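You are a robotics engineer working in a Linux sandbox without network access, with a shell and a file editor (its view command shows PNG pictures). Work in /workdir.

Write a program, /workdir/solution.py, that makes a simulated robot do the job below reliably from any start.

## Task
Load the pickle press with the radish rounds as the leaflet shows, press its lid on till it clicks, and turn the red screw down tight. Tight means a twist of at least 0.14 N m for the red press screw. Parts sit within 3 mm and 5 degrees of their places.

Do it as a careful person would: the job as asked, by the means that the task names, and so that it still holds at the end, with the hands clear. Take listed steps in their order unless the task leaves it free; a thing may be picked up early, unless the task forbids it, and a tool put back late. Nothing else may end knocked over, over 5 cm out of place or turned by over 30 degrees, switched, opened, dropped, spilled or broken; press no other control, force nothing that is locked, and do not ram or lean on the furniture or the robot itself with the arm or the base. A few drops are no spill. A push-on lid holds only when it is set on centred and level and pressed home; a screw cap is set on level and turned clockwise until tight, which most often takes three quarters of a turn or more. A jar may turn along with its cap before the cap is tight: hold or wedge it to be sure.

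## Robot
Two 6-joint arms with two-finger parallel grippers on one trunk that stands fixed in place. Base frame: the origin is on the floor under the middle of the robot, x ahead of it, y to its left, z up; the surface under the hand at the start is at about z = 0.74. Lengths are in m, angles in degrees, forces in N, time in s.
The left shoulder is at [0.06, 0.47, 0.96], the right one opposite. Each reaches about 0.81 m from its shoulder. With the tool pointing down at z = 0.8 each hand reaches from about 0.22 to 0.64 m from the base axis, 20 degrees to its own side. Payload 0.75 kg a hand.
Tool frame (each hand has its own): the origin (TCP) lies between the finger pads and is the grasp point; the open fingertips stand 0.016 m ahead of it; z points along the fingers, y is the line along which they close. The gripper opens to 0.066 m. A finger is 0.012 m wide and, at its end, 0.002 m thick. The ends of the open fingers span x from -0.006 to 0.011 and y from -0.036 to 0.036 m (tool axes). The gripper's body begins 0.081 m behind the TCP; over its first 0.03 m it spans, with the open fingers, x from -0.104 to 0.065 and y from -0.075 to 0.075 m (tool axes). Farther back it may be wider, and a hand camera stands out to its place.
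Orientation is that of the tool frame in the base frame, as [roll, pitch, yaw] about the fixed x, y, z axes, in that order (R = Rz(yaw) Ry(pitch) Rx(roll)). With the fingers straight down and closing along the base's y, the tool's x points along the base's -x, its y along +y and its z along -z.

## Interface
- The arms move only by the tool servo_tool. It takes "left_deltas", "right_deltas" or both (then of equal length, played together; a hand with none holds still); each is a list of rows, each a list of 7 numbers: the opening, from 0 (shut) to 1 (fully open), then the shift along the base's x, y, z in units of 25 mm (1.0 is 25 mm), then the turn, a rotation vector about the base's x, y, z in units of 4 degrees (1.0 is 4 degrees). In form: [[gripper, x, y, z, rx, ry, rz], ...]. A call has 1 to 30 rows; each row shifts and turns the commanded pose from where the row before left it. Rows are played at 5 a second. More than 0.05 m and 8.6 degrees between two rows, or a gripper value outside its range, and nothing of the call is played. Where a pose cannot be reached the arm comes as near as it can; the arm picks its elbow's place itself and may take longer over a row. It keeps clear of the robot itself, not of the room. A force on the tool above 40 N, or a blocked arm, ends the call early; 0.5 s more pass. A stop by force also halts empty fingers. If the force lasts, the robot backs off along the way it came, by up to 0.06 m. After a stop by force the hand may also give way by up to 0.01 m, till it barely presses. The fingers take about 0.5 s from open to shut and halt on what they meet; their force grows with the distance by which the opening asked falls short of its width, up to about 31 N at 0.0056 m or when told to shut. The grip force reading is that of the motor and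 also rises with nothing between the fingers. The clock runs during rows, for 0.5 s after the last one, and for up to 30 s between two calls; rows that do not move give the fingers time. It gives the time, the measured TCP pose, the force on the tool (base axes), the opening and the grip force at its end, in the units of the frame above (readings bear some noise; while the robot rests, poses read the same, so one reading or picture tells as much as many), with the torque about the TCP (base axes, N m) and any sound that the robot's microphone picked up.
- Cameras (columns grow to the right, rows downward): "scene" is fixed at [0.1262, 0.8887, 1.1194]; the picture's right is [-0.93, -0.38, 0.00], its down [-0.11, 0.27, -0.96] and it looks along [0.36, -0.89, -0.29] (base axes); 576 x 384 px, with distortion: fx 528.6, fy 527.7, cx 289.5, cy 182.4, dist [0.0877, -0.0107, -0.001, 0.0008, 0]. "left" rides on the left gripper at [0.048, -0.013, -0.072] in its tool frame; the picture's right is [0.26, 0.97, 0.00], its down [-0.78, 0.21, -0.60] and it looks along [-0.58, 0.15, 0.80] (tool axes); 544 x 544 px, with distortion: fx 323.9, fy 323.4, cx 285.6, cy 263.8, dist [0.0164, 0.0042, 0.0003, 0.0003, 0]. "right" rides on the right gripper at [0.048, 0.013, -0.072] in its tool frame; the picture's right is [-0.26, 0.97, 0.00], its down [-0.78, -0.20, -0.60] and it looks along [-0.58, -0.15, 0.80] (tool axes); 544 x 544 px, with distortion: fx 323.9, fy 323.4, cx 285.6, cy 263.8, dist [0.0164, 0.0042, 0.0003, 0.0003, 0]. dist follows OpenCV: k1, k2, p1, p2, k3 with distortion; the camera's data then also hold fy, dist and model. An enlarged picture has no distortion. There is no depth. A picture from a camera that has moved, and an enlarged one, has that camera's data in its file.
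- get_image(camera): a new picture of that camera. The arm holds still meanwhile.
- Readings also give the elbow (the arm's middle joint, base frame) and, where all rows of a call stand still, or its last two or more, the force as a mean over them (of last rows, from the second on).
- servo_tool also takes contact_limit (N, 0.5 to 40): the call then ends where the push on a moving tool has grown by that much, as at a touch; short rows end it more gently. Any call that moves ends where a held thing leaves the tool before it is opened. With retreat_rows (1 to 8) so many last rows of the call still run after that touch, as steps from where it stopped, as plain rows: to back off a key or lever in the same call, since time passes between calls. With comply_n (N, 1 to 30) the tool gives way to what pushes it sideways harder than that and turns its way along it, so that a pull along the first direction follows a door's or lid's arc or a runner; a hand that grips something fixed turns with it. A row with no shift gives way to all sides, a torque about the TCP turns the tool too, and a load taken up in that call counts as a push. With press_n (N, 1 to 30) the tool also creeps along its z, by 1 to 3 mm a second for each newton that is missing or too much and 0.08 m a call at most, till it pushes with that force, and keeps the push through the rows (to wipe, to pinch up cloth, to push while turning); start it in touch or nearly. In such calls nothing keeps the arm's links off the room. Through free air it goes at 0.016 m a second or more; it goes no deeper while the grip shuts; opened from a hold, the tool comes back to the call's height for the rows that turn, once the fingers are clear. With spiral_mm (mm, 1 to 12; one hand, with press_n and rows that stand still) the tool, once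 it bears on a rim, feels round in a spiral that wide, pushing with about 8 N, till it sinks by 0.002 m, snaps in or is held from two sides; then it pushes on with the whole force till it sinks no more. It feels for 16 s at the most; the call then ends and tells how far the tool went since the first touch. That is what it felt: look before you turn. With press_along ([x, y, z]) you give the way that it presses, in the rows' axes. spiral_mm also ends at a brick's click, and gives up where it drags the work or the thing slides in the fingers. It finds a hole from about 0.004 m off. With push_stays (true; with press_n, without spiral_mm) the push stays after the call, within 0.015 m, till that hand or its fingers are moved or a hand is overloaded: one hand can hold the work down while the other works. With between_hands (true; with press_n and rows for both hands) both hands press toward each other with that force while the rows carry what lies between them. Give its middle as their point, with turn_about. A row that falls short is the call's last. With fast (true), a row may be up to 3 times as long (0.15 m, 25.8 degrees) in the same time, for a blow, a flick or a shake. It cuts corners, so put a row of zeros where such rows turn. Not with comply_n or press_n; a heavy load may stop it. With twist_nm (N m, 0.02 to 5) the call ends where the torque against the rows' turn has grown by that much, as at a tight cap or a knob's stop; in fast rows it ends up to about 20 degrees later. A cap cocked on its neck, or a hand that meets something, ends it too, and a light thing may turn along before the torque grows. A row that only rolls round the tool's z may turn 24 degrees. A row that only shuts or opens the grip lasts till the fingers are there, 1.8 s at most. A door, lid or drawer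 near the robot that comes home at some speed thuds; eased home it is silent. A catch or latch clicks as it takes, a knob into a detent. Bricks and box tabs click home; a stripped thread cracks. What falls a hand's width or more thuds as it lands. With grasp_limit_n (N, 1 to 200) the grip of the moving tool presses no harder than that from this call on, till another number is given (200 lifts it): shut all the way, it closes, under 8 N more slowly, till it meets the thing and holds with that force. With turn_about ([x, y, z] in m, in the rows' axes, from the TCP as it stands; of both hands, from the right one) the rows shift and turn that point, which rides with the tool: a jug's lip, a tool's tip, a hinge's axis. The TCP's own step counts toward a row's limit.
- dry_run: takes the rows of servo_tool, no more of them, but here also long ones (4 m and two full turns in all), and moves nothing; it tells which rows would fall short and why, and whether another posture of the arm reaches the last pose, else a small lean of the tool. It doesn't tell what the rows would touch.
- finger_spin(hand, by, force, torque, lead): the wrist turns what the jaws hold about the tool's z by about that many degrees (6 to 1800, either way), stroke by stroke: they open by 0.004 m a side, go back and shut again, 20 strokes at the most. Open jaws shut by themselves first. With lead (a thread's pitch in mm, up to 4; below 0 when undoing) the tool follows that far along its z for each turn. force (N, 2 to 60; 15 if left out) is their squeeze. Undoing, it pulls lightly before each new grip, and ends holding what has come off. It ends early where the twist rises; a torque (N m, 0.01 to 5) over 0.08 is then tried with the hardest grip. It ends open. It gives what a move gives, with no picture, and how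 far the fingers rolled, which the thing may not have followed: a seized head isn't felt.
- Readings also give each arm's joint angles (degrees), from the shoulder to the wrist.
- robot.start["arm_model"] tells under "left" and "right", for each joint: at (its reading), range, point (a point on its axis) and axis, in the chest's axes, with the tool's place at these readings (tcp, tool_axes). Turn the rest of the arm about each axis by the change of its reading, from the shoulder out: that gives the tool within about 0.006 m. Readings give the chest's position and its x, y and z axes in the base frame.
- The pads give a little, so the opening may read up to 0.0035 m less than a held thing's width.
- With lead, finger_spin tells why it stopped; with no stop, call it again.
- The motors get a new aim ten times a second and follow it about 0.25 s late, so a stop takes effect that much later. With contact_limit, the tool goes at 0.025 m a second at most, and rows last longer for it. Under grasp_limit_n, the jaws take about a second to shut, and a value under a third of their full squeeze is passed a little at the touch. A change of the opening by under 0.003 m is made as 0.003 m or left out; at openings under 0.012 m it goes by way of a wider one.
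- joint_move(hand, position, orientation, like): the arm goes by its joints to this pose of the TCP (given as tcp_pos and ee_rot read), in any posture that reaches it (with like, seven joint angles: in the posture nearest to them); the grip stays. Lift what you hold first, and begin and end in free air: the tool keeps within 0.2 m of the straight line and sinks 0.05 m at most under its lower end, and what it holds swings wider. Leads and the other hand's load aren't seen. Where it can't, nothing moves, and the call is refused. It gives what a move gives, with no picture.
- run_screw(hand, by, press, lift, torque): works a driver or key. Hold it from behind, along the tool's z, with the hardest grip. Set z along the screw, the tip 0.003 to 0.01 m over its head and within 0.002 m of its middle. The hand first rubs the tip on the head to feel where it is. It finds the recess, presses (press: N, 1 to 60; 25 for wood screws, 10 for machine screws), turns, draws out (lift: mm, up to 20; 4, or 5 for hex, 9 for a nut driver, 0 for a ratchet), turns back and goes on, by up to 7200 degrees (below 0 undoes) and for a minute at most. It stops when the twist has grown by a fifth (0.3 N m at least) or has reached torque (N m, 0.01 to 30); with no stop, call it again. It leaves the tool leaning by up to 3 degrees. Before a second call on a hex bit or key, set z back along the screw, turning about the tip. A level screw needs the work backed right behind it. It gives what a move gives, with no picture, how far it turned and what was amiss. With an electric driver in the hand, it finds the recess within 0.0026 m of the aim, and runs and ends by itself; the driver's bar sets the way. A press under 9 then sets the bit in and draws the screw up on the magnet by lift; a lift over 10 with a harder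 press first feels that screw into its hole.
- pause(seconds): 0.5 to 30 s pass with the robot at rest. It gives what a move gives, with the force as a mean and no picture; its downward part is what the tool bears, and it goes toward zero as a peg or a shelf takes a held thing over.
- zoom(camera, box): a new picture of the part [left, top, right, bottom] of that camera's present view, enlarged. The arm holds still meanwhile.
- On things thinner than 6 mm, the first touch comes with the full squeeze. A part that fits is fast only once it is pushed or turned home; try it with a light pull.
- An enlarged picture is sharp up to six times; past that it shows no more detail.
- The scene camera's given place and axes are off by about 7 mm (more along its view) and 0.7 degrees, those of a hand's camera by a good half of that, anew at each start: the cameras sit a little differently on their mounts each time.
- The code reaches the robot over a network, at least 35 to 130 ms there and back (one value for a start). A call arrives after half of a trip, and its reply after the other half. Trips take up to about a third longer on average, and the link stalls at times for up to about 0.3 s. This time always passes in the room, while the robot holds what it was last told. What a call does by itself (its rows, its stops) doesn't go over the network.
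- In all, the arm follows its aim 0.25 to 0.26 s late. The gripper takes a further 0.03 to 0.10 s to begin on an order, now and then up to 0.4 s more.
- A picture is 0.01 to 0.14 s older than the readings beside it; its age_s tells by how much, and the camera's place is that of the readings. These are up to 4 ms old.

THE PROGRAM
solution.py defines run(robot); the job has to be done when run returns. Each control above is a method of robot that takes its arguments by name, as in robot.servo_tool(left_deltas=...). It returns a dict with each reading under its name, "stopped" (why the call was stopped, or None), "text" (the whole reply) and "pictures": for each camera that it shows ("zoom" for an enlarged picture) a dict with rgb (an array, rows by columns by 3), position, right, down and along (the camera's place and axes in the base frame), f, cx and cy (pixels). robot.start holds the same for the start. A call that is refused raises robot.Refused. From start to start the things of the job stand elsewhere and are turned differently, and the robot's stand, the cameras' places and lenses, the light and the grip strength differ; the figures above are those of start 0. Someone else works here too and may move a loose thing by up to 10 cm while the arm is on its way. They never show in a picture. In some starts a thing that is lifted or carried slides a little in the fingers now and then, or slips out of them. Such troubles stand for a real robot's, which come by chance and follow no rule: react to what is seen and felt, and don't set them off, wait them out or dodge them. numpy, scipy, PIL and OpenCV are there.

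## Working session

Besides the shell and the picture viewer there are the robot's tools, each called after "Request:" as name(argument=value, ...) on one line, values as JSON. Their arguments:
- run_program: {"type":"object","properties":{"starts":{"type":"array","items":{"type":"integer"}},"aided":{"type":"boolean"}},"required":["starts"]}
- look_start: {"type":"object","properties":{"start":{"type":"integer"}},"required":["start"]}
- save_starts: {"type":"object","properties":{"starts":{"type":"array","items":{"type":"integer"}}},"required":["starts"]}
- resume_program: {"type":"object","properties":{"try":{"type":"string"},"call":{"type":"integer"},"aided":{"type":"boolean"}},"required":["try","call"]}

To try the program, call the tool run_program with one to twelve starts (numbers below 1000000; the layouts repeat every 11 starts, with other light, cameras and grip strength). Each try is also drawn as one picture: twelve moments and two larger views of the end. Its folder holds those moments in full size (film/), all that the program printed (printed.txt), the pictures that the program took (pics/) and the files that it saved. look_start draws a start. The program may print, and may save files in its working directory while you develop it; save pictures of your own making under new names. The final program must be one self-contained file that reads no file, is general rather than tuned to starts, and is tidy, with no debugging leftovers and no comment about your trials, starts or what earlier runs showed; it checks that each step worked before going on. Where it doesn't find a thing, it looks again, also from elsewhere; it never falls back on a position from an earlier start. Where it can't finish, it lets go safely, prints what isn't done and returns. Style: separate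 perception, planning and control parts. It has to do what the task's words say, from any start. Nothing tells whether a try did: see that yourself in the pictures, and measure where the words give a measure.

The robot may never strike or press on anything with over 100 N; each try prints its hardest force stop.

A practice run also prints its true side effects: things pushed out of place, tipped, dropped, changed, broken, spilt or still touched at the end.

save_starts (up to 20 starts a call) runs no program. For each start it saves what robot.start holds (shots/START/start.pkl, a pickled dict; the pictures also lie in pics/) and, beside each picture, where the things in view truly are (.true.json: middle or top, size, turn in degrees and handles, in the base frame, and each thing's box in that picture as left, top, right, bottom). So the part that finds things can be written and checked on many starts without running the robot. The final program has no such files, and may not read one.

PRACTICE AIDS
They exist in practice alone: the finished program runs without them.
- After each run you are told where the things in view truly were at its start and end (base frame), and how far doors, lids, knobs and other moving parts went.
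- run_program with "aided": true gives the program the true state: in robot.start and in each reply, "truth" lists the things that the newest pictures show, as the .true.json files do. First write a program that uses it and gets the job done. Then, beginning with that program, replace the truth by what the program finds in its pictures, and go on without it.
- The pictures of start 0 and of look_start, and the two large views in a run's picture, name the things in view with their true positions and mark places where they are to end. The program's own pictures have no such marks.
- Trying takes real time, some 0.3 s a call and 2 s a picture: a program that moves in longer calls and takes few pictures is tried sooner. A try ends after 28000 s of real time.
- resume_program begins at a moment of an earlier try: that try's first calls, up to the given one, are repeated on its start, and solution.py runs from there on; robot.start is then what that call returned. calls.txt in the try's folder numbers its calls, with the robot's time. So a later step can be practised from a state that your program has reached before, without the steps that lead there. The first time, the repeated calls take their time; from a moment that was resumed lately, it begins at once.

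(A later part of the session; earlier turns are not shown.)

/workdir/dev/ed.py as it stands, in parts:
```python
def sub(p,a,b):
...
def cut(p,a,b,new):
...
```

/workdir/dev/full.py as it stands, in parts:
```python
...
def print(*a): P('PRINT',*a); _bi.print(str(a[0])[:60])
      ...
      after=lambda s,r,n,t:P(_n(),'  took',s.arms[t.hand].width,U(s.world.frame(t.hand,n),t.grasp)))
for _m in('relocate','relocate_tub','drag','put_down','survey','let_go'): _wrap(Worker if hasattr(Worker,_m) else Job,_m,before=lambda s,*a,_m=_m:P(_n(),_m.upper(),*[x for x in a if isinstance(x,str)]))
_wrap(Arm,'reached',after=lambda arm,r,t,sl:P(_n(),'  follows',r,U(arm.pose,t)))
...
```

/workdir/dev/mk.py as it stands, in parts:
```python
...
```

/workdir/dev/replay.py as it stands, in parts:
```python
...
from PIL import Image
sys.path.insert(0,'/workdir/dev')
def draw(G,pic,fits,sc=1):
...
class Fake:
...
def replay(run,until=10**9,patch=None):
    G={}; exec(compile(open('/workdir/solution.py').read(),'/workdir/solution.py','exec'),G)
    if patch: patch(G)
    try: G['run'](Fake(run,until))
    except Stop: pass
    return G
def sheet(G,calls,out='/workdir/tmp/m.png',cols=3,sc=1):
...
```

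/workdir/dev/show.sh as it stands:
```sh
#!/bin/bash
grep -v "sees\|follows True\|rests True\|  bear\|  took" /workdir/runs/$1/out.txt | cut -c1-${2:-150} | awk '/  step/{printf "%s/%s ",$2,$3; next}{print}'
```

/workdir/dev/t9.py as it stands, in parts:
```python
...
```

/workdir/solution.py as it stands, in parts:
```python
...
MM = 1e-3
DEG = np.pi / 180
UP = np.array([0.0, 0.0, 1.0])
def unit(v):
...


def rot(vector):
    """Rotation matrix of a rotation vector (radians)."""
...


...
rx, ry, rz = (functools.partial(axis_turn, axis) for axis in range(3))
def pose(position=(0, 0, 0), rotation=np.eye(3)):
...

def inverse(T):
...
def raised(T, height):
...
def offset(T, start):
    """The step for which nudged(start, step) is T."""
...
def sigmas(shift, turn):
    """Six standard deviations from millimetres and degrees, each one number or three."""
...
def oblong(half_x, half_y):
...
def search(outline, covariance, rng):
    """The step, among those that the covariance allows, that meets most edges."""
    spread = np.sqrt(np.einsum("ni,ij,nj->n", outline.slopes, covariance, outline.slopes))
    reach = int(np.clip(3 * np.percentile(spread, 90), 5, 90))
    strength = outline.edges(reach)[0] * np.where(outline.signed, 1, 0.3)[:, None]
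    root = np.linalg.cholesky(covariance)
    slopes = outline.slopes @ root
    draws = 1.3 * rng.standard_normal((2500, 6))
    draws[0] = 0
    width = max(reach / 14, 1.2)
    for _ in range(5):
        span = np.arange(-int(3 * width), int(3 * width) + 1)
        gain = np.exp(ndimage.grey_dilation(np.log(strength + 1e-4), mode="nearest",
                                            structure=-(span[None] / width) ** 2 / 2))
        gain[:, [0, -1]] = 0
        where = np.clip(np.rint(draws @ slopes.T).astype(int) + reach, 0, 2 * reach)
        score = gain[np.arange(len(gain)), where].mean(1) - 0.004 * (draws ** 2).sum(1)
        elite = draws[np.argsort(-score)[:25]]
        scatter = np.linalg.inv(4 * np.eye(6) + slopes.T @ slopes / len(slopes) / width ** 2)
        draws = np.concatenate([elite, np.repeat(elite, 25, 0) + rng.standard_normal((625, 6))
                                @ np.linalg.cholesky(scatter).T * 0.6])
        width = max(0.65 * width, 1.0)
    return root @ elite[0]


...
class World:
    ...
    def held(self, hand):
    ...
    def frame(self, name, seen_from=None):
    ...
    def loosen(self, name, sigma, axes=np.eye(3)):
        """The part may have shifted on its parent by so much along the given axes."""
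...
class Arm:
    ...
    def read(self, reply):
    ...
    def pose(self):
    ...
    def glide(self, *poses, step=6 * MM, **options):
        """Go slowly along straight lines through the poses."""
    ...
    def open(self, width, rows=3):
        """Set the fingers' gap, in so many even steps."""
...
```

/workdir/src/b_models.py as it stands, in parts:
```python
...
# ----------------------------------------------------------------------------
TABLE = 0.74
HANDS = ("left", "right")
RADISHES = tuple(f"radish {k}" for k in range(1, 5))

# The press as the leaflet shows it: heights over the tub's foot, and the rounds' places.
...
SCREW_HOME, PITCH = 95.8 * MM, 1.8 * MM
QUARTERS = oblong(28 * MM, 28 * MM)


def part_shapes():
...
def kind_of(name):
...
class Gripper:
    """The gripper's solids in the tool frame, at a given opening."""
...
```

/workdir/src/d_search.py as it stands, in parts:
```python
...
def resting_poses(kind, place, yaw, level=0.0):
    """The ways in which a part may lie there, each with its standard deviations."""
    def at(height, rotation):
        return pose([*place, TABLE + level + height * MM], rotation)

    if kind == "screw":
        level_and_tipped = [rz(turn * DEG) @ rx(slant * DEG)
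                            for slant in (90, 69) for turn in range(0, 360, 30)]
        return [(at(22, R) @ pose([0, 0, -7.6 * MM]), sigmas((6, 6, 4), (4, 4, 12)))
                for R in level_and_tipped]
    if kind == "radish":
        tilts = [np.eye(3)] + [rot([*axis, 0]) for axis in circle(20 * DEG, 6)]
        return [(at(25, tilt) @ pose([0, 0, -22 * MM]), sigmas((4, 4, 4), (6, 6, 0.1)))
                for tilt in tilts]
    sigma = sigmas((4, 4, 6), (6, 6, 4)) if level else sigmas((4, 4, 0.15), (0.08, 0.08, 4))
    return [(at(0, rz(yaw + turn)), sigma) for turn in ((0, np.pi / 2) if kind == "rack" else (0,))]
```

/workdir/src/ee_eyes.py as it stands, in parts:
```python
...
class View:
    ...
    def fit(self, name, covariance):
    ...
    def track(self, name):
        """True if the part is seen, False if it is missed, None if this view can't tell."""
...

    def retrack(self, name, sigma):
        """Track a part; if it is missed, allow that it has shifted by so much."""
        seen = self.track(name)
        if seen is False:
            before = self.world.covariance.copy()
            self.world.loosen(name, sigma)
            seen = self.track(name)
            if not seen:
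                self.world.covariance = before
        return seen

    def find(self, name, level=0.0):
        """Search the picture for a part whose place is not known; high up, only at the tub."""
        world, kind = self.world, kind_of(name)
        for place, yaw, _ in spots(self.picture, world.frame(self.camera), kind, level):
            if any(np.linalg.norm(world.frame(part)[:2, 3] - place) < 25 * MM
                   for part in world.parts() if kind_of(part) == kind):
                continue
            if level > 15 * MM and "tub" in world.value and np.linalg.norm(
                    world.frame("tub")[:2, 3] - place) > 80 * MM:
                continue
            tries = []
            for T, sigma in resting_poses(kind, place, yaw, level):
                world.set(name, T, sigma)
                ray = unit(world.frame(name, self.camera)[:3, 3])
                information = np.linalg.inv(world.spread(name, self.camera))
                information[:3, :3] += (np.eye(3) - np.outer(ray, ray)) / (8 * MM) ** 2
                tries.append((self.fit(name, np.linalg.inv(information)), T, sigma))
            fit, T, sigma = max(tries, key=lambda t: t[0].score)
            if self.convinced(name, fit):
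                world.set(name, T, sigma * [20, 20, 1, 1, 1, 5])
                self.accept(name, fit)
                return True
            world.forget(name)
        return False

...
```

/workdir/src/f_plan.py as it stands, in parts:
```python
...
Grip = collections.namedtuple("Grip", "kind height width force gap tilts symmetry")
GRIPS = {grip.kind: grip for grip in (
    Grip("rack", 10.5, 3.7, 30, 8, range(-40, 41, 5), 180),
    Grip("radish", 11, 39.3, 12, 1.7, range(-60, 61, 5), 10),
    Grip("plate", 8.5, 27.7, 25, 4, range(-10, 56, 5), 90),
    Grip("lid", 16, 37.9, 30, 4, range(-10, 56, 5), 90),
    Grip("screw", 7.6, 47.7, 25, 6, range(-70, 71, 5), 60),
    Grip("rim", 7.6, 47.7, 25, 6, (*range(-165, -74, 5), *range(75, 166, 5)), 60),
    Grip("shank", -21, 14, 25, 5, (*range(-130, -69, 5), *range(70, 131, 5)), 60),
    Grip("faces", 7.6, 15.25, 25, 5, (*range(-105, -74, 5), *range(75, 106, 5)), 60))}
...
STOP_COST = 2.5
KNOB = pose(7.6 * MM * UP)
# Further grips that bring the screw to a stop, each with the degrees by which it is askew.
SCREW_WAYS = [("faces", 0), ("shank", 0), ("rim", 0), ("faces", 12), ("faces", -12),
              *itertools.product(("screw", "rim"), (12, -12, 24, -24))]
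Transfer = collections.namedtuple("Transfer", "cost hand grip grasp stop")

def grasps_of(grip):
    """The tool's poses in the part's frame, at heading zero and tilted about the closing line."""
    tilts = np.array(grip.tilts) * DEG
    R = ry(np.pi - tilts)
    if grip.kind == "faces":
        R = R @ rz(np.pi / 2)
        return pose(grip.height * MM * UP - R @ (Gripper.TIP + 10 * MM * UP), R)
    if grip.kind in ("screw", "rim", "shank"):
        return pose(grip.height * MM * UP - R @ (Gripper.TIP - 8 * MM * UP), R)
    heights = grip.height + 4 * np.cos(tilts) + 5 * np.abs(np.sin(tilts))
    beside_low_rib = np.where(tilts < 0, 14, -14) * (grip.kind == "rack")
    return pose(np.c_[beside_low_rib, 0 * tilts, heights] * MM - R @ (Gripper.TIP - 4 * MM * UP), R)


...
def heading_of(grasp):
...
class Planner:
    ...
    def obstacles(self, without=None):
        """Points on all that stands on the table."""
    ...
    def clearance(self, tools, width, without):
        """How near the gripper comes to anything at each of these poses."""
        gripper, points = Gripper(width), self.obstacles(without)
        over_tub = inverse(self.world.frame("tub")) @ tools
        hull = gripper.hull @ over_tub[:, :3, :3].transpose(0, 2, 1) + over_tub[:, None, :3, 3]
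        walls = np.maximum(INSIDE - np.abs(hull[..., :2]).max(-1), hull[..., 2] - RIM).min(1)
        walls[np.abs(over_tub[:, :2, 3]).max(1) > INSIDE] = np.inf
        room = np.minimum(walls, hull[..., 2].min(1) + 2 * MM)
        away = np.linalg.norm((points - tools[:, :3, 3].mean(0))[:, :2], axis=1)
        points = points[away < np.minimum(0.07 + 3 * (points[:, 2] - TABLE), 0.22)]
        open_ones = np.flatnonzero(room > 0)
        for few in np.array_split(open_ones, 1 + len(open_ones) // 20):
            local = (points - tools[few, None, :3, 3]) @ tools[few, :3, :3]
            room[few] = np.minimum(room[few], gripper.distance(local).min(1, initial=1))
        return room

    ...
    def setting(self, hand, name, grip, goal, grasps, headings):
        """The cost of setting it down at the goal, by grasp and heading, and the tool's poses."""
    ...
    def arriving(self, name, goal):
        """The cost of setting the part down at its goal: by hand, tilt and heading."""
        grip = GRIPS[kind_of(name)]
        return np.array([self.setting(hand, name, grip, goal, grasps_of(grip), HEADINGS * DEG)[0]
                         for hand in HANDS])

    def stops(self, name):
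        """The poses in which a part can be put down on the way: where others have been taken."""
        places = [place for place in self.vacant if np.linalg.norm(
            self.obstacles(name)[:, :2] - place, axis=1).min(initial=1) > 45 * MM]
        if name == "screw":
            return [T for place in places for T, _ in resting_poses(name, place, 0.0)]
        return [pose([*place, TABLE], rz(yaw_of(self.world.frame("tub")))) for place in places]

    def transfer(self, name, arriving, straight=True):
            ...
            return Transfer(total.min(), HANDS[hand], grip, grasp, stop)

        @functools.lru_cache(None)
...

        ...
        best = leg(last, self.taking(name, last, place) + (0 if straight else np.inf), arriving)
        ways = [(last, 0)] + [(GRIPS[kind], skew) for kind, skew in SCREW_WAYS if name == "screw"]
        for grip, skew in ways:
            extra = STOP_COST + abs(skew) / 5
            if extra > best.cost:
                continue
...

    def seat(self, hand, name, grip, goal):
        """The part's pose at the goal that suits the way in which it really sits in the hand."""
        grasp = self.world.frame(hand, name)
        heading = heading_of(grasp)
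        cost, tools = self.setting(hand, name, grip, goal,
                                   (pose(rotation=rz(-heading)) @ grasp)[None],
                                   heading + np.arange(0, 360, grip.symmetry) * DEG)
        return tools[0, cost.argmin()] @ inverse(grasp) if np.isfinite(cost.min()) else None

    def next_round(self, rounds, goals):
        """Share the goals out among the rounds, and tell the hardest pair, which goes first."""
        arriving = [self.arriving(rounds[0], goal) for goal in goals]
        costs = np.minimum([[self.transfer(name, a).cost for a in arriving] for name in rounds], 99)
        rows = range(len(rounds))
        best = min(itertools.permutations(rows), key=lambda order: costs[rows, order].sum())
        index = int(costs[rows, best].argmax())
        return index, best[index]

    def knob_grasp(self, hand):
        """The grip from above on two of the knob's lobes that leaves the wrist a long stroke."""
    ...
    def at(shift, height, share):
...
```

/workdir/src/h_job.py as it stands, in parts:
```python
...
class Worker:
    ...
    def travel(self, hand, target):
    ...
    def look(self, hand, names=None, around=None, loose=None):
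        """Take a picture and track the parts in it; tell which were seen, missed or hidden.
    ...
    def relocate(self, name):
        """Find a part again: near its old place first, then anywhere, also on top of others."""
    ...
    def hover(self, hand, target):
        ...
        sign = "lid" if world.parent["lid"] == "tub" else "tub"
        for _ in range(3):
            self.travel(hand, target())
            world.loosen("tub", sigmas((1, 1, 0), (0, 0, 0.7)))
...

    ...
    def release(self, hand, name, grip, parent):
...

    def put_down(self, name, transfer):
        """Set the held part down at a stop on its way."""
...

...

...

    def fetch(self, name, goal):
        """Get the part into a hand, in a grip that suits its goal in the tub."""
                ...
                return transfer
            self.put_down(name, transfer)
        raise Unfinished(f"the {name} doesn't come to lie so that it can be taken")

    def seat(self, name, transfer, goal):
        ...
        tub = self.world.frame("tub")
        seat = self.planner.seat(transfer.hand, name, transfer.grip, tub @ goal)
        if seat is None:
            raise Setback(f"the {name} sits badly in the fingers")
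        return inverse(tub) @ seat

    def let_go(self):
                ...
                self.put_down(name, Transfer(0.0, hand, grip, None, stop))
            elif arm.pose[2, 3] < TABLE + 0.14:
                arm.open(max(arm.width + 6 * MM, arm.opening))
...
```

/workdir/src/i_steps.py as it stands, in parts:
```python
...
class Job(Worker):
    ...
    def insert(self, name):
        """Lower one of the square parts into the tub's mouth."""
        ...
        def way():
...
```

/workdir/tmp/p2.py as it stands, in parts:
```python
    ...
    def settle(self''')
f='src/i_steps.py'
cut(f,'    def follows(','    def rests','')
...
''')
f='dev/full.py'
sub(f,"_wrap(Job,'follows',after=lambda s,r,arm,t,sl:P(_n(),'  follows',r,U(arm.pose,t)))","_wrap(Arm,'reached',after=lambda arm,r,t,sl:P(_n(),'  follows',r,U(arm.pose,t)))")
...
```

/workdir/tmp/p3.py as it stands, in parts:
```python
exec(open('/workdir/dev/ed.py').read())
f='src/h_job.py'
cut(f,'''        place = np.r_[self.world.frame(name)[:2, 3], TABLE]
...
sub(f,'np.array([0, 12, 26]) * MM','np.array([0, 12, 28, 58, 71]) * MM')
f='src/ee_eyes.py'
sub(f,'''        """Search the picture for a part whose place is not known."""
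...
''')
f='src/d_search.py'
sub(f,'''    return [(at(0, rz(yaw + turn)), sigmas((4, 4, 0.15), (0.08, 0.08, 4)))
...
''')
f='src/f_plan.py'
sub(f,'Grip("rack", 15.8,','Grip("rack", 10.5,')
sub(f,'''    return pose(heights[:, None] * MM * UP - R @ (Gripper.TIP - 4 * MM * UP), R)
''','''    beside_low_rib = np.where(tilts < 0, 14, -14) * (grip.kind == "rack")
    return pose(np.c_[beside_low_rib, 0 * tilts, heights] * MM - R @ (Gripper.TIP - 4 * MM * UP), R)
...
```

```bash
cd /workdir && export OMP_NUM_THREADS=1
cat > tmp/p4.py <<'E'
exec(open('/workdir/dev/ed.py').read())
f='src/b_models.py'
sub(f,'''TABLE = 0.74
''','''TABLE = 0.74
# The front and the top of the ledge that the arms stand on, with the room that they keep from it.
LEDGE = np.array([0.172, 0.858])
''')
sub(f,'''QUARTERS = oblong(28 * MM, 28 * MM)
''','''QUARTERS = oblong(28 * MM, 28 * MM)
KNOB = pose(7.6 * MM * UP)
''')
f='src/f_plan.py'
sub(f,'KNOB = pose(7.6 * MM * UP)\n','')
sub(f,'Grip("rack", 10.5,','Grip("rack", 15.5,')
sub(f,'''    beside_low_rib = np.where(tilts < 0, 14, -14) * (grip.kind == "rack")
    return pose(np.c_[beside_low_rib, 0 * tilts, heights] * MM - R @ (Gripper.TIP - 4 * MM * UP), R)
''','''    return pose(heights[:, None] * MM * UP - R @ (Gripper.TIP - 4 * MM * UP), R)
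''')
sub(f,'(*range(-130, -69, 5), *range(70, 131, 5))','(*range(-145, -69, 5), *range(70, 146, 5))')
cut(f,'# Further grips that bring','Transfer = ','''# Further grips that bring the screw to a stop: how far they are askew (degrees), and their cost.
SCREW_WAYS = [("faces", 0, 0), ("rim", 0, 0), ("shank", 0, 2), ("faces", 12, 2), ("faces", -12, 2),
              *[(kind, skew, abs(skew) / 5) for skew in (12, -12, 24, -24)
                for kind in ("screw", "rim")]]
''')
sub(f,'''        ways = [(last, 0)] + [(GRIPS[kind], skew) for kind, skew in SCREW_WAYS if name == "screw"]
        for grip, skew in ways:
            extra = STOP_COST + abs(skew) / 5
''','''        for kind, skew, extra in [(last.kind, 0, 0)] + SCREW_WAYS * (name == "screw"):
            grip, extra = GRIPS[kind], STOP_COST + extra
''')
sub(f,'''        gripper, points = Gripper(width), self.obstacles(without)
''','''        edge = np.linspace([LEDGE[0], -0.5, LEDGE[1]], [LEDGE[0], 0.5, LEDGE[1]], 100)
        gripper, points = Gripper(width), np.r_[self.obstacles(without), edge]
        on_ledge = gripper.hull @ tools[:, ::2, :3].transpose(0, 2, 1) + tools[:, None, ::2, 3]
''')
sub(f,'''        room = np.minimum(walls, hull[..., 2].min(1) + 2 * MM)
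''','''        room = np.min([walls, hull[..., 2].min(1) + 2 * MM, (on_ledge - LEDGE).max(2).min(1)], 0)
''')
cut(f,'    def seat(self, hand','    def next_round','''    def seat(self, hand, name, grip, goal):
        """The cost and the part's pose at the goal, for the way it really sits in the hand."""
        grasp = self.world.frame(hand, name)
        heading = heading_of(grasp)
        cost, tools = self.setting(hand, name, grip, goal,
                                   (pose(rotation=rz(-heading)) @ grasp)[None],
                                   heading + np.arange(0, 360, grip.symmetry) * DEG)
        return cost.min(), tools[0, cost.argmin()] @ inverse(grasp)

    def rest(self, hand, name, grip, stop):
        """The pose in which to put the held part down: at that stop, unless it sits badly."""
        options = [] if stop is None else [self.seat(hand, name, grip, stop)]
        if not options or options[0][0] > 7:
            for T in self.stops(name):
                cost, seat = self.seat(hand, name, grip, T)
                options.append((cost + 2 + 5 * (T[2, 2] < -0.5), seat))
        return min(options, key=lambda option: option[0])[1]

''')
sub(f,'''        if name == "screw":
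            return [T for place in places''','''        places = places or self.vacant
        if name == "screw":
            return [T for place in places''')
f='src/h_job.py'
cut(f,'    def put_down(','    def fetch(','''    def put_down(self, hand, grip, stop=None):
        """Set the held part down at a stop on its way."""
        world, arm, name = self.world, self.arms[hand], self.world.held(hand)
        seat = self.planner.rest(hand, name, grip, stop)
        self.travel(hand, raised(seat @ world.frame(hand, name), 0.03))
        self.look(hand)
        seat = self.planner.rest(hand, name, grip, seat if name == "screw" else stop)
        tool = seat @ world.frame(hand, name)
        if np.linalg.norm(offset(raised(tool, 0.03), arm.pose)[:3]) > 0.01:
            self.travel(hand, raised(tool, 0.03))
        arm.glide(raised(tool, 0.008), tool, free=False)
        self.release(hand, name, grip, None)
        world.loosen(name, sigmas(2, 4))
        if not self.look(hand, [name], loose=name)[name]:
            self.relocate(name)

''')
sub(f,'''        for _ in range(3):
            transfer = self.planner.transfer(''','''        for _ in range(5):
            transfer = self.planner.transfer(''')
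sub(f,'''            self.put_down(name, transfer)
''','''            self.put_down(transfer.hand, transfer.grip, transfer.stop)
''')
sub(f,'''        seat = self.planner.seat(transfer.hand, name, transfer.grip, tub @ goal)
        if seat is None:
''','''        cost, seat = self.planner.seat(transfer.hand, name, transfer.grip, tub @ goal)
        if not np.isfinite(cost):
''')
cut(f,'''                grip = GRIPS[kind_of(name)]
''','''            elif arm.pose[2, 3]''','''                self.put_down(hand, GRIPS[kind_of(name)]._replace(width=arm.width / MM + 1.5))
''')
sub('src/i_steps.py','''            self.put_down(name, transfer)
''','''            self.put_down(transfer.hand, transfer.grip, transfer.stop)
''')
f='src/d_search.py'
sub(f,'''        return [(at(22, R) @ pose([0, 0, -7.6 * MM]), sigmas((6, 6, 4), (4, 4, 12)))
                for R in level_and_tipped]
''','''        knobs = [at(22, R) for R in level_and_tipped] + [
            at(7.6, rz(turn * DEG) @ rx(np.pi)) for turn in (0, 20, 40)]
        return [(T @ inverse(KNOB), sigmas((6, 6, 4), (4, 4, 12))) for T in knobs]
''')
f='src/ee_eyes.py'
cut(f,'    def retrack(','    def find(','''    def variants(self, name):
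        """How else the part may lie: swung in the fingers; the screw also tipped and rolled."""
        T, parent = self.world.value[name], self.world.parent[name]
        poses = [T]
        if parent in HANDS:
            pivot = pose(Gripper.TIP - 6 * MM * UP)
            poses = pivot @ pose(rotation=ry(np.arange(-90, 91, 15) * DEG)) @ inverse(pivot) @ T
        elif name == "screw" and parent is None:
            tips = [rot(turn * DEG * unit(np.cross(T[2, :3], UP))) for turn in (0, 21, -21)]
            poses = T @ KNOB @ pose(rotation=np.array(tips)) @ inverse(KNOB)
        rolls = (0, 20, -20) if name == "screw" else (0,)
        return [P @ pose(rotation=rz(roll * DEG)) for P in poses for roll in rolls]

    def retrack(self, name, sigma):
        """Track a part; if it is missed, allow that it has shifted by so much, and swung."""
        world, seen = self.world, self.track(name)
        if seen is False:
            before = world.value[name], world.covariance.copy()
            world.loosen(name, sigma)
            seen = name != "screw" and self.track(name)
            if not seen:
                spread, options = world.spread(name, self.camera), []
                for world.value[name] in self.variants(name):
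                    options.append((self.fit(name, spread).score, world.value[name]))
                world.value[name] = max(options, key=lambda option: option[0])[1]
                seen = self.track(name)
            if not seen:
                world.value[name], world.covariance = before
        return seen

''')
sub('dev/full.py',"*[x for x in a if isinstance(x,str)]","*[x for x in a if isinstance(x,str)][:1]")
E
python3 tmp/p4.py; cat > tmp/t.py <<'E'
# test retrack offline on logged pictures, using the old program's state
import sys; sys.path.insert(0,'/workdir/dev')
import replay as rp, shutil, re, time
src=open('/workdir/src/ee_eyes.py').read()
new=src[src.index('    def variants('):src.index('    def find(')]
run,calls=sys.argv[1],[int(a) for a in sys.argv[2:]]
s=open(run+'/solution.py').read(); G={}; exec(compile(s,'s','exec'),G)
exec('KNOB=pose(7.6*MM*UP)\nclass V2(View):\n'+new,G)
old=G['View'].retrack; keep=[]
def both(self,name,sigma):
    n=G['_R'][0].n
    if n in calls and name=='screw':
        w=self.world; v,c=dict(w.value),w.covariance.copy(); T0=w.value[name]; t0=time.time()
        r=G['V2'](w,self.hand,self.picture).retrack(name,sigma); f=G['_fits'][-1]; keep.append(f)
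        print(n,r,f[3].count,f[3].expected,G['U'](w.value[name],T0),'%.1fs'%(time.time()-t0)); w.value,w.covariance=v,c
    return old(self,name,sigma)
G['View'].retrack=both
try: G['run'](rp.Fake(run,max(calls)))
except rp.Stop: pass
G['_fits']=keep; rp.sheet(G,calls,out='/workdir/tmp/m%s.png'%run[-3:],cols=4)
E
(python3 tmp/t.py runs/033_start126 211 214 > tmp/o1.txt 2>&1 &); python3 tmp/t.py runs/030_start113 251 254 260; sleep 5; cat tmp/o1.txt
```

```text
251 True 48 83 [-0.  -0.6 -4.4 15.   2.5 -0.3] 0.8s
254 True 76 83 [ 0.2 -0.7 -4.6 15.1  0.2  0.1] 0.8s
260 True 68 82 [  0.5  -1.2   5.5 -12.2  25.4  -0.5] 0.2s
the screw is not where it was; trying again
replay ends at 261 servo_tool
211 True 74 81 [-15.1   1.9  19.6 -13.1 -60.6 -12.8] 1.0s
214 True 60 75 [-19.    2.3  19.9  -8.8 -70.9  -8.9] 0.9s
replay ends at 215 servo_tool
```

```bash
cd /workdir && export OMP_NUM_THREADS=1 && python3 dev/t9.py | cut -c1-150 && python3 dev/mk.py dev/full.py
```

```text
0: rack 0.0l0 | 3.8l15 | 8.9l30*radish | 4.6l20 | 7.4r25*radish | plate 0.0l0 | lid 0.0l0 | screw 5.2l95*faces left [ -45.   45.   60.    0.   76. -10
1: rack 0.0r0 | 4.4r25 | 3.5r15 | 4.1r5 | 5.2r10 | plate 0.4r15 | lid 0.9l20 | screw 5.5r80*faces right [  48.   53.   43.    0.   83. -128.] 1.3s
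2: rack 0.0r5 | 3.9l25 | 3.5r15 | 4.1r5 | 5.0r10 | plate 0.2r10 | lid 1.0l20 | screw 3.4r50 right [  47.   55.   40.    0.   85. -139.] 1.1s
3: rack 0.0l0 | 3.7l15 | 4.0r0 | 5.1r20 | 4.8l20 | plate 0.1l0 | lid 0.0l5 | screw 6.1l80*faces left [ -48.   54.   41.   -0.   85. -110.] 1.4s
4: rack 0.0r0 | 3.9l25 | 3.5r15 | 4.1r5 | 7.6r20*radish | plate 0.7r20 | lid 1.0l25 | screw 3.4r50 right [  47.   52.   45.    0.   83. -133.] 1.1s
5: rack 0.0r0 | 4.1r25 | 3.5r15 | 5.1r15 | 4.9r10 | plate 0.1r5 | lid 1.1l25 | screw infl70 right [  47.   52.   45.    0.   83. -133.] 0.7s
6: rack 0.0r0 | 4.1r25 | 3.5r5 | 8.8r35*radish | 5.2r10 | plate 0.4r15 | lid 0.8l20 | screw 4.8r80*faces right [  48.   51.   47.    0.   82. -131.] 1
7: rack 0.0r0 | 3.7r5 | 3.9r0 | 5.1r25 | 3.9r0 | plate 0.1r5 | lid 1.7r30 | screw 5.1r50 right [  41.   51.   48.    0.   81. -103.] 1.1s
8: rack 0.0l5 | 3.7l15 | 4.3r10 | 5.2l25 | 6.8r15*radish | plate 0.1l5 | lid 0.1l5 | screw 3.5l55 left [ -46.   56.   38.   -0.   86. -106.] 0.9s
9: rack 0.0l0 | 3.7l5 | 3.5l15 | 4.6l20 | 9.0l35*radish | plate 0.1l5 | lid 0.0l0 | screw 6.6l105*faces left [ -39.   37.   74.    0.   69. -159.] 1.6
10: rack 0.0l0 | 3.7l5 | 3.7l5 | 6.1l30 | 7.1r20*radish | plate 0.0l5 | lid 0.0l0 | screw 5.1l95*faces left [ -44.   44.   60.    0.   76. -104.] 1.3s
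```

Request:
run_program(starts=[126,124])

```text
start 126: the program ran to its end; ended at 1027 s after 488 calls; force stops 0; side effects: none; picture: runs/035_start126/film.png
truly, at the start (base frame, m): pickle press tub middle [0.453, -0.055, 0.773], turned -90.0 degrees; drain rack middle [0.312, -0.057, 0.753], turned -80.0 degrees; pressure plate middle [0.297, 0.082, 0.751], turned -99.0 degrees; radish round middle [0.317, -0.179, 0.759], turned 179.0 degrees; radish round middle [0.383, -0.182, 0.759], turned -9.0 degrees; radish round middle [0.56, -0.09, 0.751], turned 122.0 degrees; radish round middle [0.582, -0.16, 0.751], turned 82.0 degrees; pickle press lid middle [0.442, 0.088, 0.757], turned -92.0 degrees; red press screw middle [0.558, -0.029, 0.761], turned -121.0 degrees; steel tea infuser middle [0.283, -0.28, 0.762], turned -90.0 degrees; blue guest cup middle [0.423, -0.28, 0.773], turned -90.0 degrees; tea ball middle [0.353, -0.28, 0.751], turned -90.0 degrees; radish dish middle [0.378, -0.178, 0.744], turned -84.0 degrees; wooden saucer middle [0.523, -0.28, 0.746], turned -90.0 degrees; pink napkin middle [0.367, -0.48, 0.746], its own corners [[0.253, -0.389, 0.744], [0.266, -0.633, 0.753], [0.369, -0.406, 0.745], [0.502, -0.374, 0.744]], 66% lying open; screw holder middle [0.565, 0.02, 0.755], turned -90.0 degrees
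truly, at the end (base frame, m): pickle press tub middle [0.455, -0.062, 0.773], turned -93.0 degrees; drain rack middle [0.455, -0.061, 0.756], turned -94.0 degrees; pressure plate middle [0.455, -0.061, 0.783], turned 177.0 degrees; radish round middle [0.429, -0.03, 0.761], turned -156.0 degrees; radish round middle [0.483, -0.034, 0.761], turned 127.0 degrees; pickle press lid middle [0.455, -0.062, 0.816], turned 176.0 degrees; red press screw middle [0.455, -0.062, 0.823], turned 57.0 degrees; steel tea infuser middle [0.283, -0.28, 0.762], turned -90.0 degrees; pink napkin middle [0.367, -0.48, 0.746], its own corners [[0.253, -0.389, 0.744], [0.266, -0.633, 0.753], [0.369, -0.406, 0.745], [0.502, -0.374, 0.744]], 66% lying open; tea ball middle [0.353, -0.28, 0.751], turned -90.0 degrees; blue guest cup middle [0.423, -0.28, 0.773], turned -90.0 degrees; radish dish middle [0.378, -0.178, 0.744], turned -84.0 degrees; wooden saucer middle [0.523, -0.28, 0.746], turned -90.0 degrees; blue cup lid middle [0.62, -0.31, 0.755], turned -90.0 degrees
the radish 4 slipped out of the fingers; trying again
the screw is not between the fingers; trying again
The press is loaded, its lid has clicked and the screw is ti

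start 124: the program ran to its end; ended at 1160 s after 546 calls; force stops 0; side effects: none; picture: runs/035_start124/film.png
truly, at the start (base frame, m): pickle press tub middle [0.449, 0.043, 0.773], turned -88.0 degrees; drain rack middle [0.298, 0.035, 0.753], turned -81.0 degrees; pressure plate middle [0.304, 0.199, 0.751], turned 167.0 degrees; radish round middle [0.273, -0.114, 0.757], turned 139.0 degrees; radish round middle [0.367, -0.078, 0.759], turned -88.0 degrees; radish round middle [0.529, -0.056, 0.759], turned 107.0 degrees; radish round middle [0.608, 0.203, 0.751], turned -8.0 degrees; pickle press lid middle [0.453, 0.193, 0.757], turned -90.0 degrees; red press screw middle [0.638, 0.069, 0.761], turned -177.0 degrees; steel tea infuser middle [0.283, -0.18, 0.762], turned -90.0 degrees; radish dish middle [0.401, -0.077, 0.744], turned -88.0 degrees; tea ball middle [0.353, -0.18, 0.751], turned -90.0 degrees; blue guest cup middle [0.423, -0.18, 0.773], turned -90.0 degrees; wooden saucer middle [0.523, -0.18, 0.746], turned -90.0 degrees; screw holder middle [0.565, 0.12, 0.755], turned -90.0 degrees; pink napkin middle [0.367, -0.38, 0.746], its own corners [[0.253, -0.289, 0.744], [0.266, -0.533, 0.753], [0.369, -0.306, 0.745], [0.502, -0.274, 0.744]], 66% lying open
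truly, at the end (base frame, m): pickle press tub middle [0.431, 0.044, 0.773], turned -89.0 degrees; drain rack middle [0.431, 0.044, 0.756], turned -89.0 degrees; pressure plate middle [0.431, 0.043, 0.783], turned -89.0 degrees; radish round middle [0.463, 0.018, 0.761], turned -74.0 degrees; radish round middle [0.405, 0.016, 0.761], turned -89.0 degrees; pickle press lid middle [0.431, 0.044, 0.816], turned -89.0 degrees; red press screw middle [0.431, 0.044, 0.823], turned 61.0 degrees; pink napkin middle [0.367, -0.38, 0.746], its own corners [[0.253, -0.289, 0.744], [0.266, -0.533, 0.753], [0.369, -0.306, 0.745], [0.502, -0.274, 0.744]], 66% lying open; steel tea infuser middle [0.283, -0.18, 0.762], turned -90.0 degrees; tea ball middle [0.353, -0.18, 0.751], turned -90.0 degrees; blue guest cup middle [0.423, -0.18, 0.773], turned -90.0 degrees; wooden saucer middle [0.523, -0.18, 0.746], turned -90.0 degrees; radish dish middle [0.401, -0.076, 0.744], turned -88.0 degrees
the plate doesn't lie level in the tub; trying again
the screw is not between the fingers; trying again
The press is loaded, its lid has clicked and the screw is ti
```

```bash
cd /workdir; for s in 126 124; do echo == $s; dev/show.sh 035_start$s 170 | grep -v "^  roll\|MARK tighten" | cut -c1-260 | head -75; done
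```

```text
== 126
[4] SURVEY
MARK insert rack call 17
[17] TAKE rack 0.0 right rack head 0 vert 0 
[43]   inspect {'rack': True} [array([ 0.4,  0.3,  4.1, -0.1, -0.1, 90.1])]
MARK lay_round radish 4 call 43
[43] TAKE radish 4 4.0 right radish head 0 vert 17 
  [51] servo_tool {'stopped': 'stopped in row 7 (right hand): the held thing left the tool; the commanded pose is now the measured one', 'stopped in row 7 (right hand)': 
PRINT the radish 4 slipped out of the fingers; trying again
[52] LET_GO
[54] RELOCATE radish 4
[56] TAKE radish 4 3.9 right radish head 0 vert 20 
[75]   inspect {'radish 4': True} [array([29.6, 30. , 10.3,  0.3, -0.5, -0. ])]
RAD right 18.9 -0.4 -20.5 4.7 3.5 0.5 -1.5 -1.8 -1.0 0.4 True
[75] DRAG radish 4
[89]   inspect {'radish 4': True} [array([27.5, 28. , 10.1,  0.4, -0.5, -0. ])]
MARK lay_round radish 3 call 89
[89] TAKE radish 3 4.6 right radish head 80 vert 20 
[122]   inspect {'radish 3': True} [array([ 31.2, -26. ,  10.4,   0.5,  -0.8,  -0. ])]
RAD right 15.8 0.2 -20.0 5.9 4.2 -1.8 2.3 -2.8 -1.0 0.3 True
[122] DRAG radish 3
[135]   inspect {'radish 3': True} [array([ 28.9, -28.6,  10.3,   0.2,  -0.5,  -0. ])]
MARK lay_round radish 2 call 135
[135] TAKE radish 2 4.0 right radish head 90 vert 9 
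[156]   inspect {'radish 2': True} [array([-28.2, -29.3,  10.5,   0.5,  -1.2,   0. ])]
RAD right 18.8 2.5 -9.1 5.0 3.4 0.1 -1.4 -0.1 1.0 0.3 True
MARK lay_round radish 1 call 156
[156] TAKE radish 1 3.9 right radish head -30 vert 10 
[182]   inspect {'radish 1': True} [array([-27.3,  28.3,  10.4,   0.7,  -1.5,  -0. ])]
RAD right 21.8 0.3 10.2 3.7 2.8 0.0 -0.2 -0.7 1.0 0.2 True
[185]   inspect {'radish 1': True, 'radish 2': True, 'radish 3': True, 'radish 4': True} [array([-27.2,  28.4,  10.3,   0.8,  -1.7,  -0. ]), array([-28. , -29.4,  10.4,  
MARK insert plate call 185
[185] TAKE plate 0.2 right plate head 100 vert 10 
[212]   inspect {'plate': True} [array([  0.5,   0.9,  31.2,   0.2,  -0. , -89.9])]
MARK lay_out screw call 212
[212] TAKE screw 12.0 right shank head 50 vert 42 stop
PRINT the screw is not between the fingers; trying again
[216] LET_GO
[218] RELOCATE screw
[220] TAKE screw 8.9 right faces head 150 vert 32 stop
[233] PUT_DOWN right
MARK insert lid call 239
[239] TAKE lid 1.2 left lid head 30 vert 25 
[266]   inspect {'lid': True} [array([  0.1,  -0.4,  60.2,   0.1,  -0.7, -89.9])]
MARK press_lid lid call 266
  [282] servo_tool {'heard': 'snap'}
MARK stand_screw screw call 284
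[284] TAKE screw 2.0 right screw head 90 vert 33 
[314]   inspect {'screw': True} [array([  0. ,  -0.5, 107.5,   0.2,  -0.2,  59.9])]
-101.6/0.15 -100.3/0.14 -99.0/0.12 -97.4/0.17 [335]   roll 252 155 None 0.16 [-0.8, -1.1, 21.0] z 107.6 tub [451.5 -56.3  -0.1]
[335]   stroke False 155 0.16
-143.3/0.16 -141.9/0.18 -140.0/0.12 -138.6/0.11 [352]   roll 294 155 None 0.13 [-2.2, -1.1, 21.4] z 106.4 tub [451.2 -56.4  -0.3]
[352]   stroke False 155 0.13
-143.6/0.14 -142.1/0.20 -140.6/0.16 -139.3/0.15 [370]   roll 294 155 None 0.2 [4.8, 5.9, 21.7] z 105.0 tub [451.  -57.2  -0.5]
[370]   stroke False 155 0.2
-143.5/0.10 -142.2/0.14 -140.7/0.16 -138.9/0.15 [395]   roll 294 155 None 0.16 [-5.2, -3.8, 20.4] z 103.5 tub [452.  -57.4  -1.1]
[395]   stroke False 155 0.16
-144.7/0.16 -143.2/0.14 -141.6/0.15 -140.2/0.14 [420]   roll 295 155 None 0.15 [3.3, 3.4, 21.5] z 102.0 tub [453.7 -57.9  -1.1]
[420]   stroke False 155 0.15
-144.1/0.16 -142.6/0.15 -141.1/0.17 -139.4/0.18 [435]   roll 294 155 None 0.13 [4.0, 2.1, 22.3] z 100.5 tub [454.7 -58.5  -1.2]
[435]   stroke False 155 0.13
-144.8/0.15 -143.2/0.13 -141.4/0.13 -139.9/0.16 [460]   roll 295 155 None 0.18 [-7.5, -7.6, 20.1] z 99.0 tub [455.4 -59.1  -1.3]
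[460]   stroke False 155 0.18
-144.2/0.14 -142.6/0.17 -141.2/0.14 -139.8/0.15   [475] servo_tool {'stopped': 'stopped in row 12 (right hand): the torque grew by the amount asked; the commanded pose is now the measured one', 'stopped in row 12 (righ
[475]   roll 295 -41 stopped in row 12 (right hand): the torque grew by the amount asked; the commanded pose is now the measured one -0.24 [-4.5, -4.2, 0.1] z 97.5 tub [4
-41.2/0.32 -40.4/0.60 [478]   stroke True -40 0.6
PRINT The press is loaded, its lid has clicked and the screw is tight.
[483] LET_GO
END 488
== 124
[4] SURVEY
MARK insert rack call 19
[19] TAKE rack 0.0 left rack head 180 vert 5 
[46]   inspect {'rack': True} [array([ 0.8, -0.9,  4.1, -0.2, -0.1, 89.9])]
MARK lay_round radish 3 call 46
[46] TAKE radish 3 4.1 right radish head 70 vert 9 
[74]   inspect {'radish 3': True} [array([-25.7,  27.2,  10.4,  -0.3,  -2.1,  -0. ])]
RAD right 16.1 -1.0 -9.8 5.3 2.5 -0.5 0.3 -1.8 1.0 1.4 True
[74] DRAG radish 3
[94]   inspect {'radish 3': True} [array([-26.2,  26. ,  10.1,  -0.3,  -2. ,  -0. ])]
[94] DRAG radish 3
[123]   inspect {'radish 3': True} [array([-27.2,  26. ,   9.9,  -0.3,  -1.8,  -0. ])]
MARK lay_round radish 1 call 123
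[123] TAKE radish 1 5.5 left radish head 90 vert 14 
[147]   inspect {'radish 1': True} [array([-27.8, -28.1,  10.5,  -1.2,  -0.2,  -0. ])]
RAD left 16.1 -0.5 15.3 3.9 3.0 0.4 0.3 0.2 1.0 1.2 True
MARK lay_round radish 2 call 147
[147] TAKE radish 2 4.0 left radish head -20 vert 20 
[177]   inspect {'radish 2': True} [array([ 29.9, -27.3,  10.4,  -0.3,  -0.6,   0. ])]
RAD left 19.1 0.0 -20.5 4.9 3.3 -0.6 1.2 -1.3 -1.0 1.1 True
MARK lay_round radish 4 call 177
[177] TAKE radish 4 5.6 right radish head 70 vert 7 
[205]   inspect {'radish 4': True} [array([29.5, 30.9, 10.4, -0.3, -0.8,  0. ])]
RAD right 22.1 0.6 16.2 4.3 2.7 -0.3 -3.3 1.1 1.0 1.1 True
[205] DRAG radish 4
[226]   inspect {'radish 4': True} [array([27.6, 27.6,  9.9, -0.1, -0.7,  0. ])]
[229]   inspect {'radish 1': True, 'radish 2': True, 'radish 3': True, 'radish 4': True} [array([-27.4, -28.3,  10.2,  -1.8,  -0.3,  -0. ]), array([ 30. , -27.3,  10.6,  
MARK insert plate call 229
[229] TAKE plate 0.1 left plate head -70 vert 0 
[254]   inspect {'plate': False} [array([ 0., -0., 32., -0.,  0., 90.])]
PRINT the plate doesn't lie level in the tub; trying again
[254] LET_GO
[254] RELOCATE plate
[256] TAKE plate 1.2 left plate head -90 vert 12 
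[282]   inspect {'plate': True} [array([ 0.5, -1.1, 31.1,  0.4, -0.3,  0.1])]
MARK lay_out screw call 282
MARK insert lid call 282
[282] TAKE lid 0.0 left lid head -100 vert 5 
[308]   inspect {'lid': True} [array([-4.9, -0. , 59. , -0. ,  0.3, -0.1])]
MARK press_lid lid call 308
  [313] servo_tool {'heard': 'snap'}
MARK stand_screw screw call 315
[315] TAKE screw 6.0 left faces head 150 vert 33 stop
[323] PUT_DOWN left
[330] TAKE screw 1.5 left screw head -150 vert 31 
PRINT the screw is not between the fingers; trying again
[334] LET_GO
[336] RELOCATE screw
[338] TAKE screw 3.4 left screw head -90 vert 45 
[364]   inspect {'screw': True} [array([ -4.7,  -0. , 107.5,   0. ,   0. ,   0.3])]
-139.6/0.13 -138.1/0.16 -136.6/0.11 -134.7/0.17 [378]   roll 290 155 None 0.15 [4.7, -6.4, 22.9] z 107.6 tub [441.8  42.6   2.3]
[378]   stroke False 155 0.15
-143.5/0.13 -142.0/0.16 -140.2/0.13 -138.5/0.17 [394]   roll 294 155 None 0.08 [-6.6, 6.6, 19.1] z 106.2 tub [441.6  43.2   2.1]
[394]   stroke False 155 0.08
-143.8/0.17 -142.0/0.17 -140.5/0.12 -139.0/0.16 [409]   roll 294 155 None 0.2 [2.9, -2.7, 23.0] z 104.7 tub [441.7  43.3   2. ]
[409]   stroke False 155 0.2
-143.6/0.15 -142.2/0.16 -140.8/0.15 -139.2/0.14 [434]   roll 294 155 None 0.13 [-4.7, 6.8, 21.6] z 103.2 tub [441.8  43.3   1.9]
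[434]   stroke False 155 0.13
-143.6/0.17 -141.8/0.15 -140.2/0.17 -138.9/0.18 [459]   roll 294 155 None 0.16 [6.2, -6.7, 22.0] z 101.7 tub [439.1  42.4   2. ]
[459]   stroke False 155 0.16
-143.6/0.18 -142.0/0.14 -140.7/0.14 -139.2/0.14 [484]   roll 294 155 None 0.13 [-4.6, 7.6, 20.1] z 100.2 tub [437.6  43.3   2. ]
[484]   stroke False 155 0.13
-143.7/0.16 -142.3/0.16 -140.7/0.17 -139.0/0.12 [509]   roll 294 155 None 0.11 [-3.0, 3.4, 20.2] z 98.7 tub [436.2  43.1   2. ]
[509]   stroke False 155 0.11
-144.0/0.19 -142.6/0.14 -141.1/0.14 -139.6/0.18   [533] servo_tool {'stopped': 'stopped in row 26 (left hand): the torque grew by the amount asked; the commanded pose is now the measured one', 'stopped in row 26 (left 
[533]   roll 295 -79 stopped in row 26 (left hand): the torque grew by the amount asked; the commanded pose is now the measured one -0.37 [1.2, -0.3, 1.5] z 97.2 tub [434
-79.4/0.38 -78.6/0.36 -78.4/0.55 [537]   stroke True -78 0.55
PRINT The press is loaded, its lid has clicked and the screw is tight.
[542] LET_GO
END 546
```

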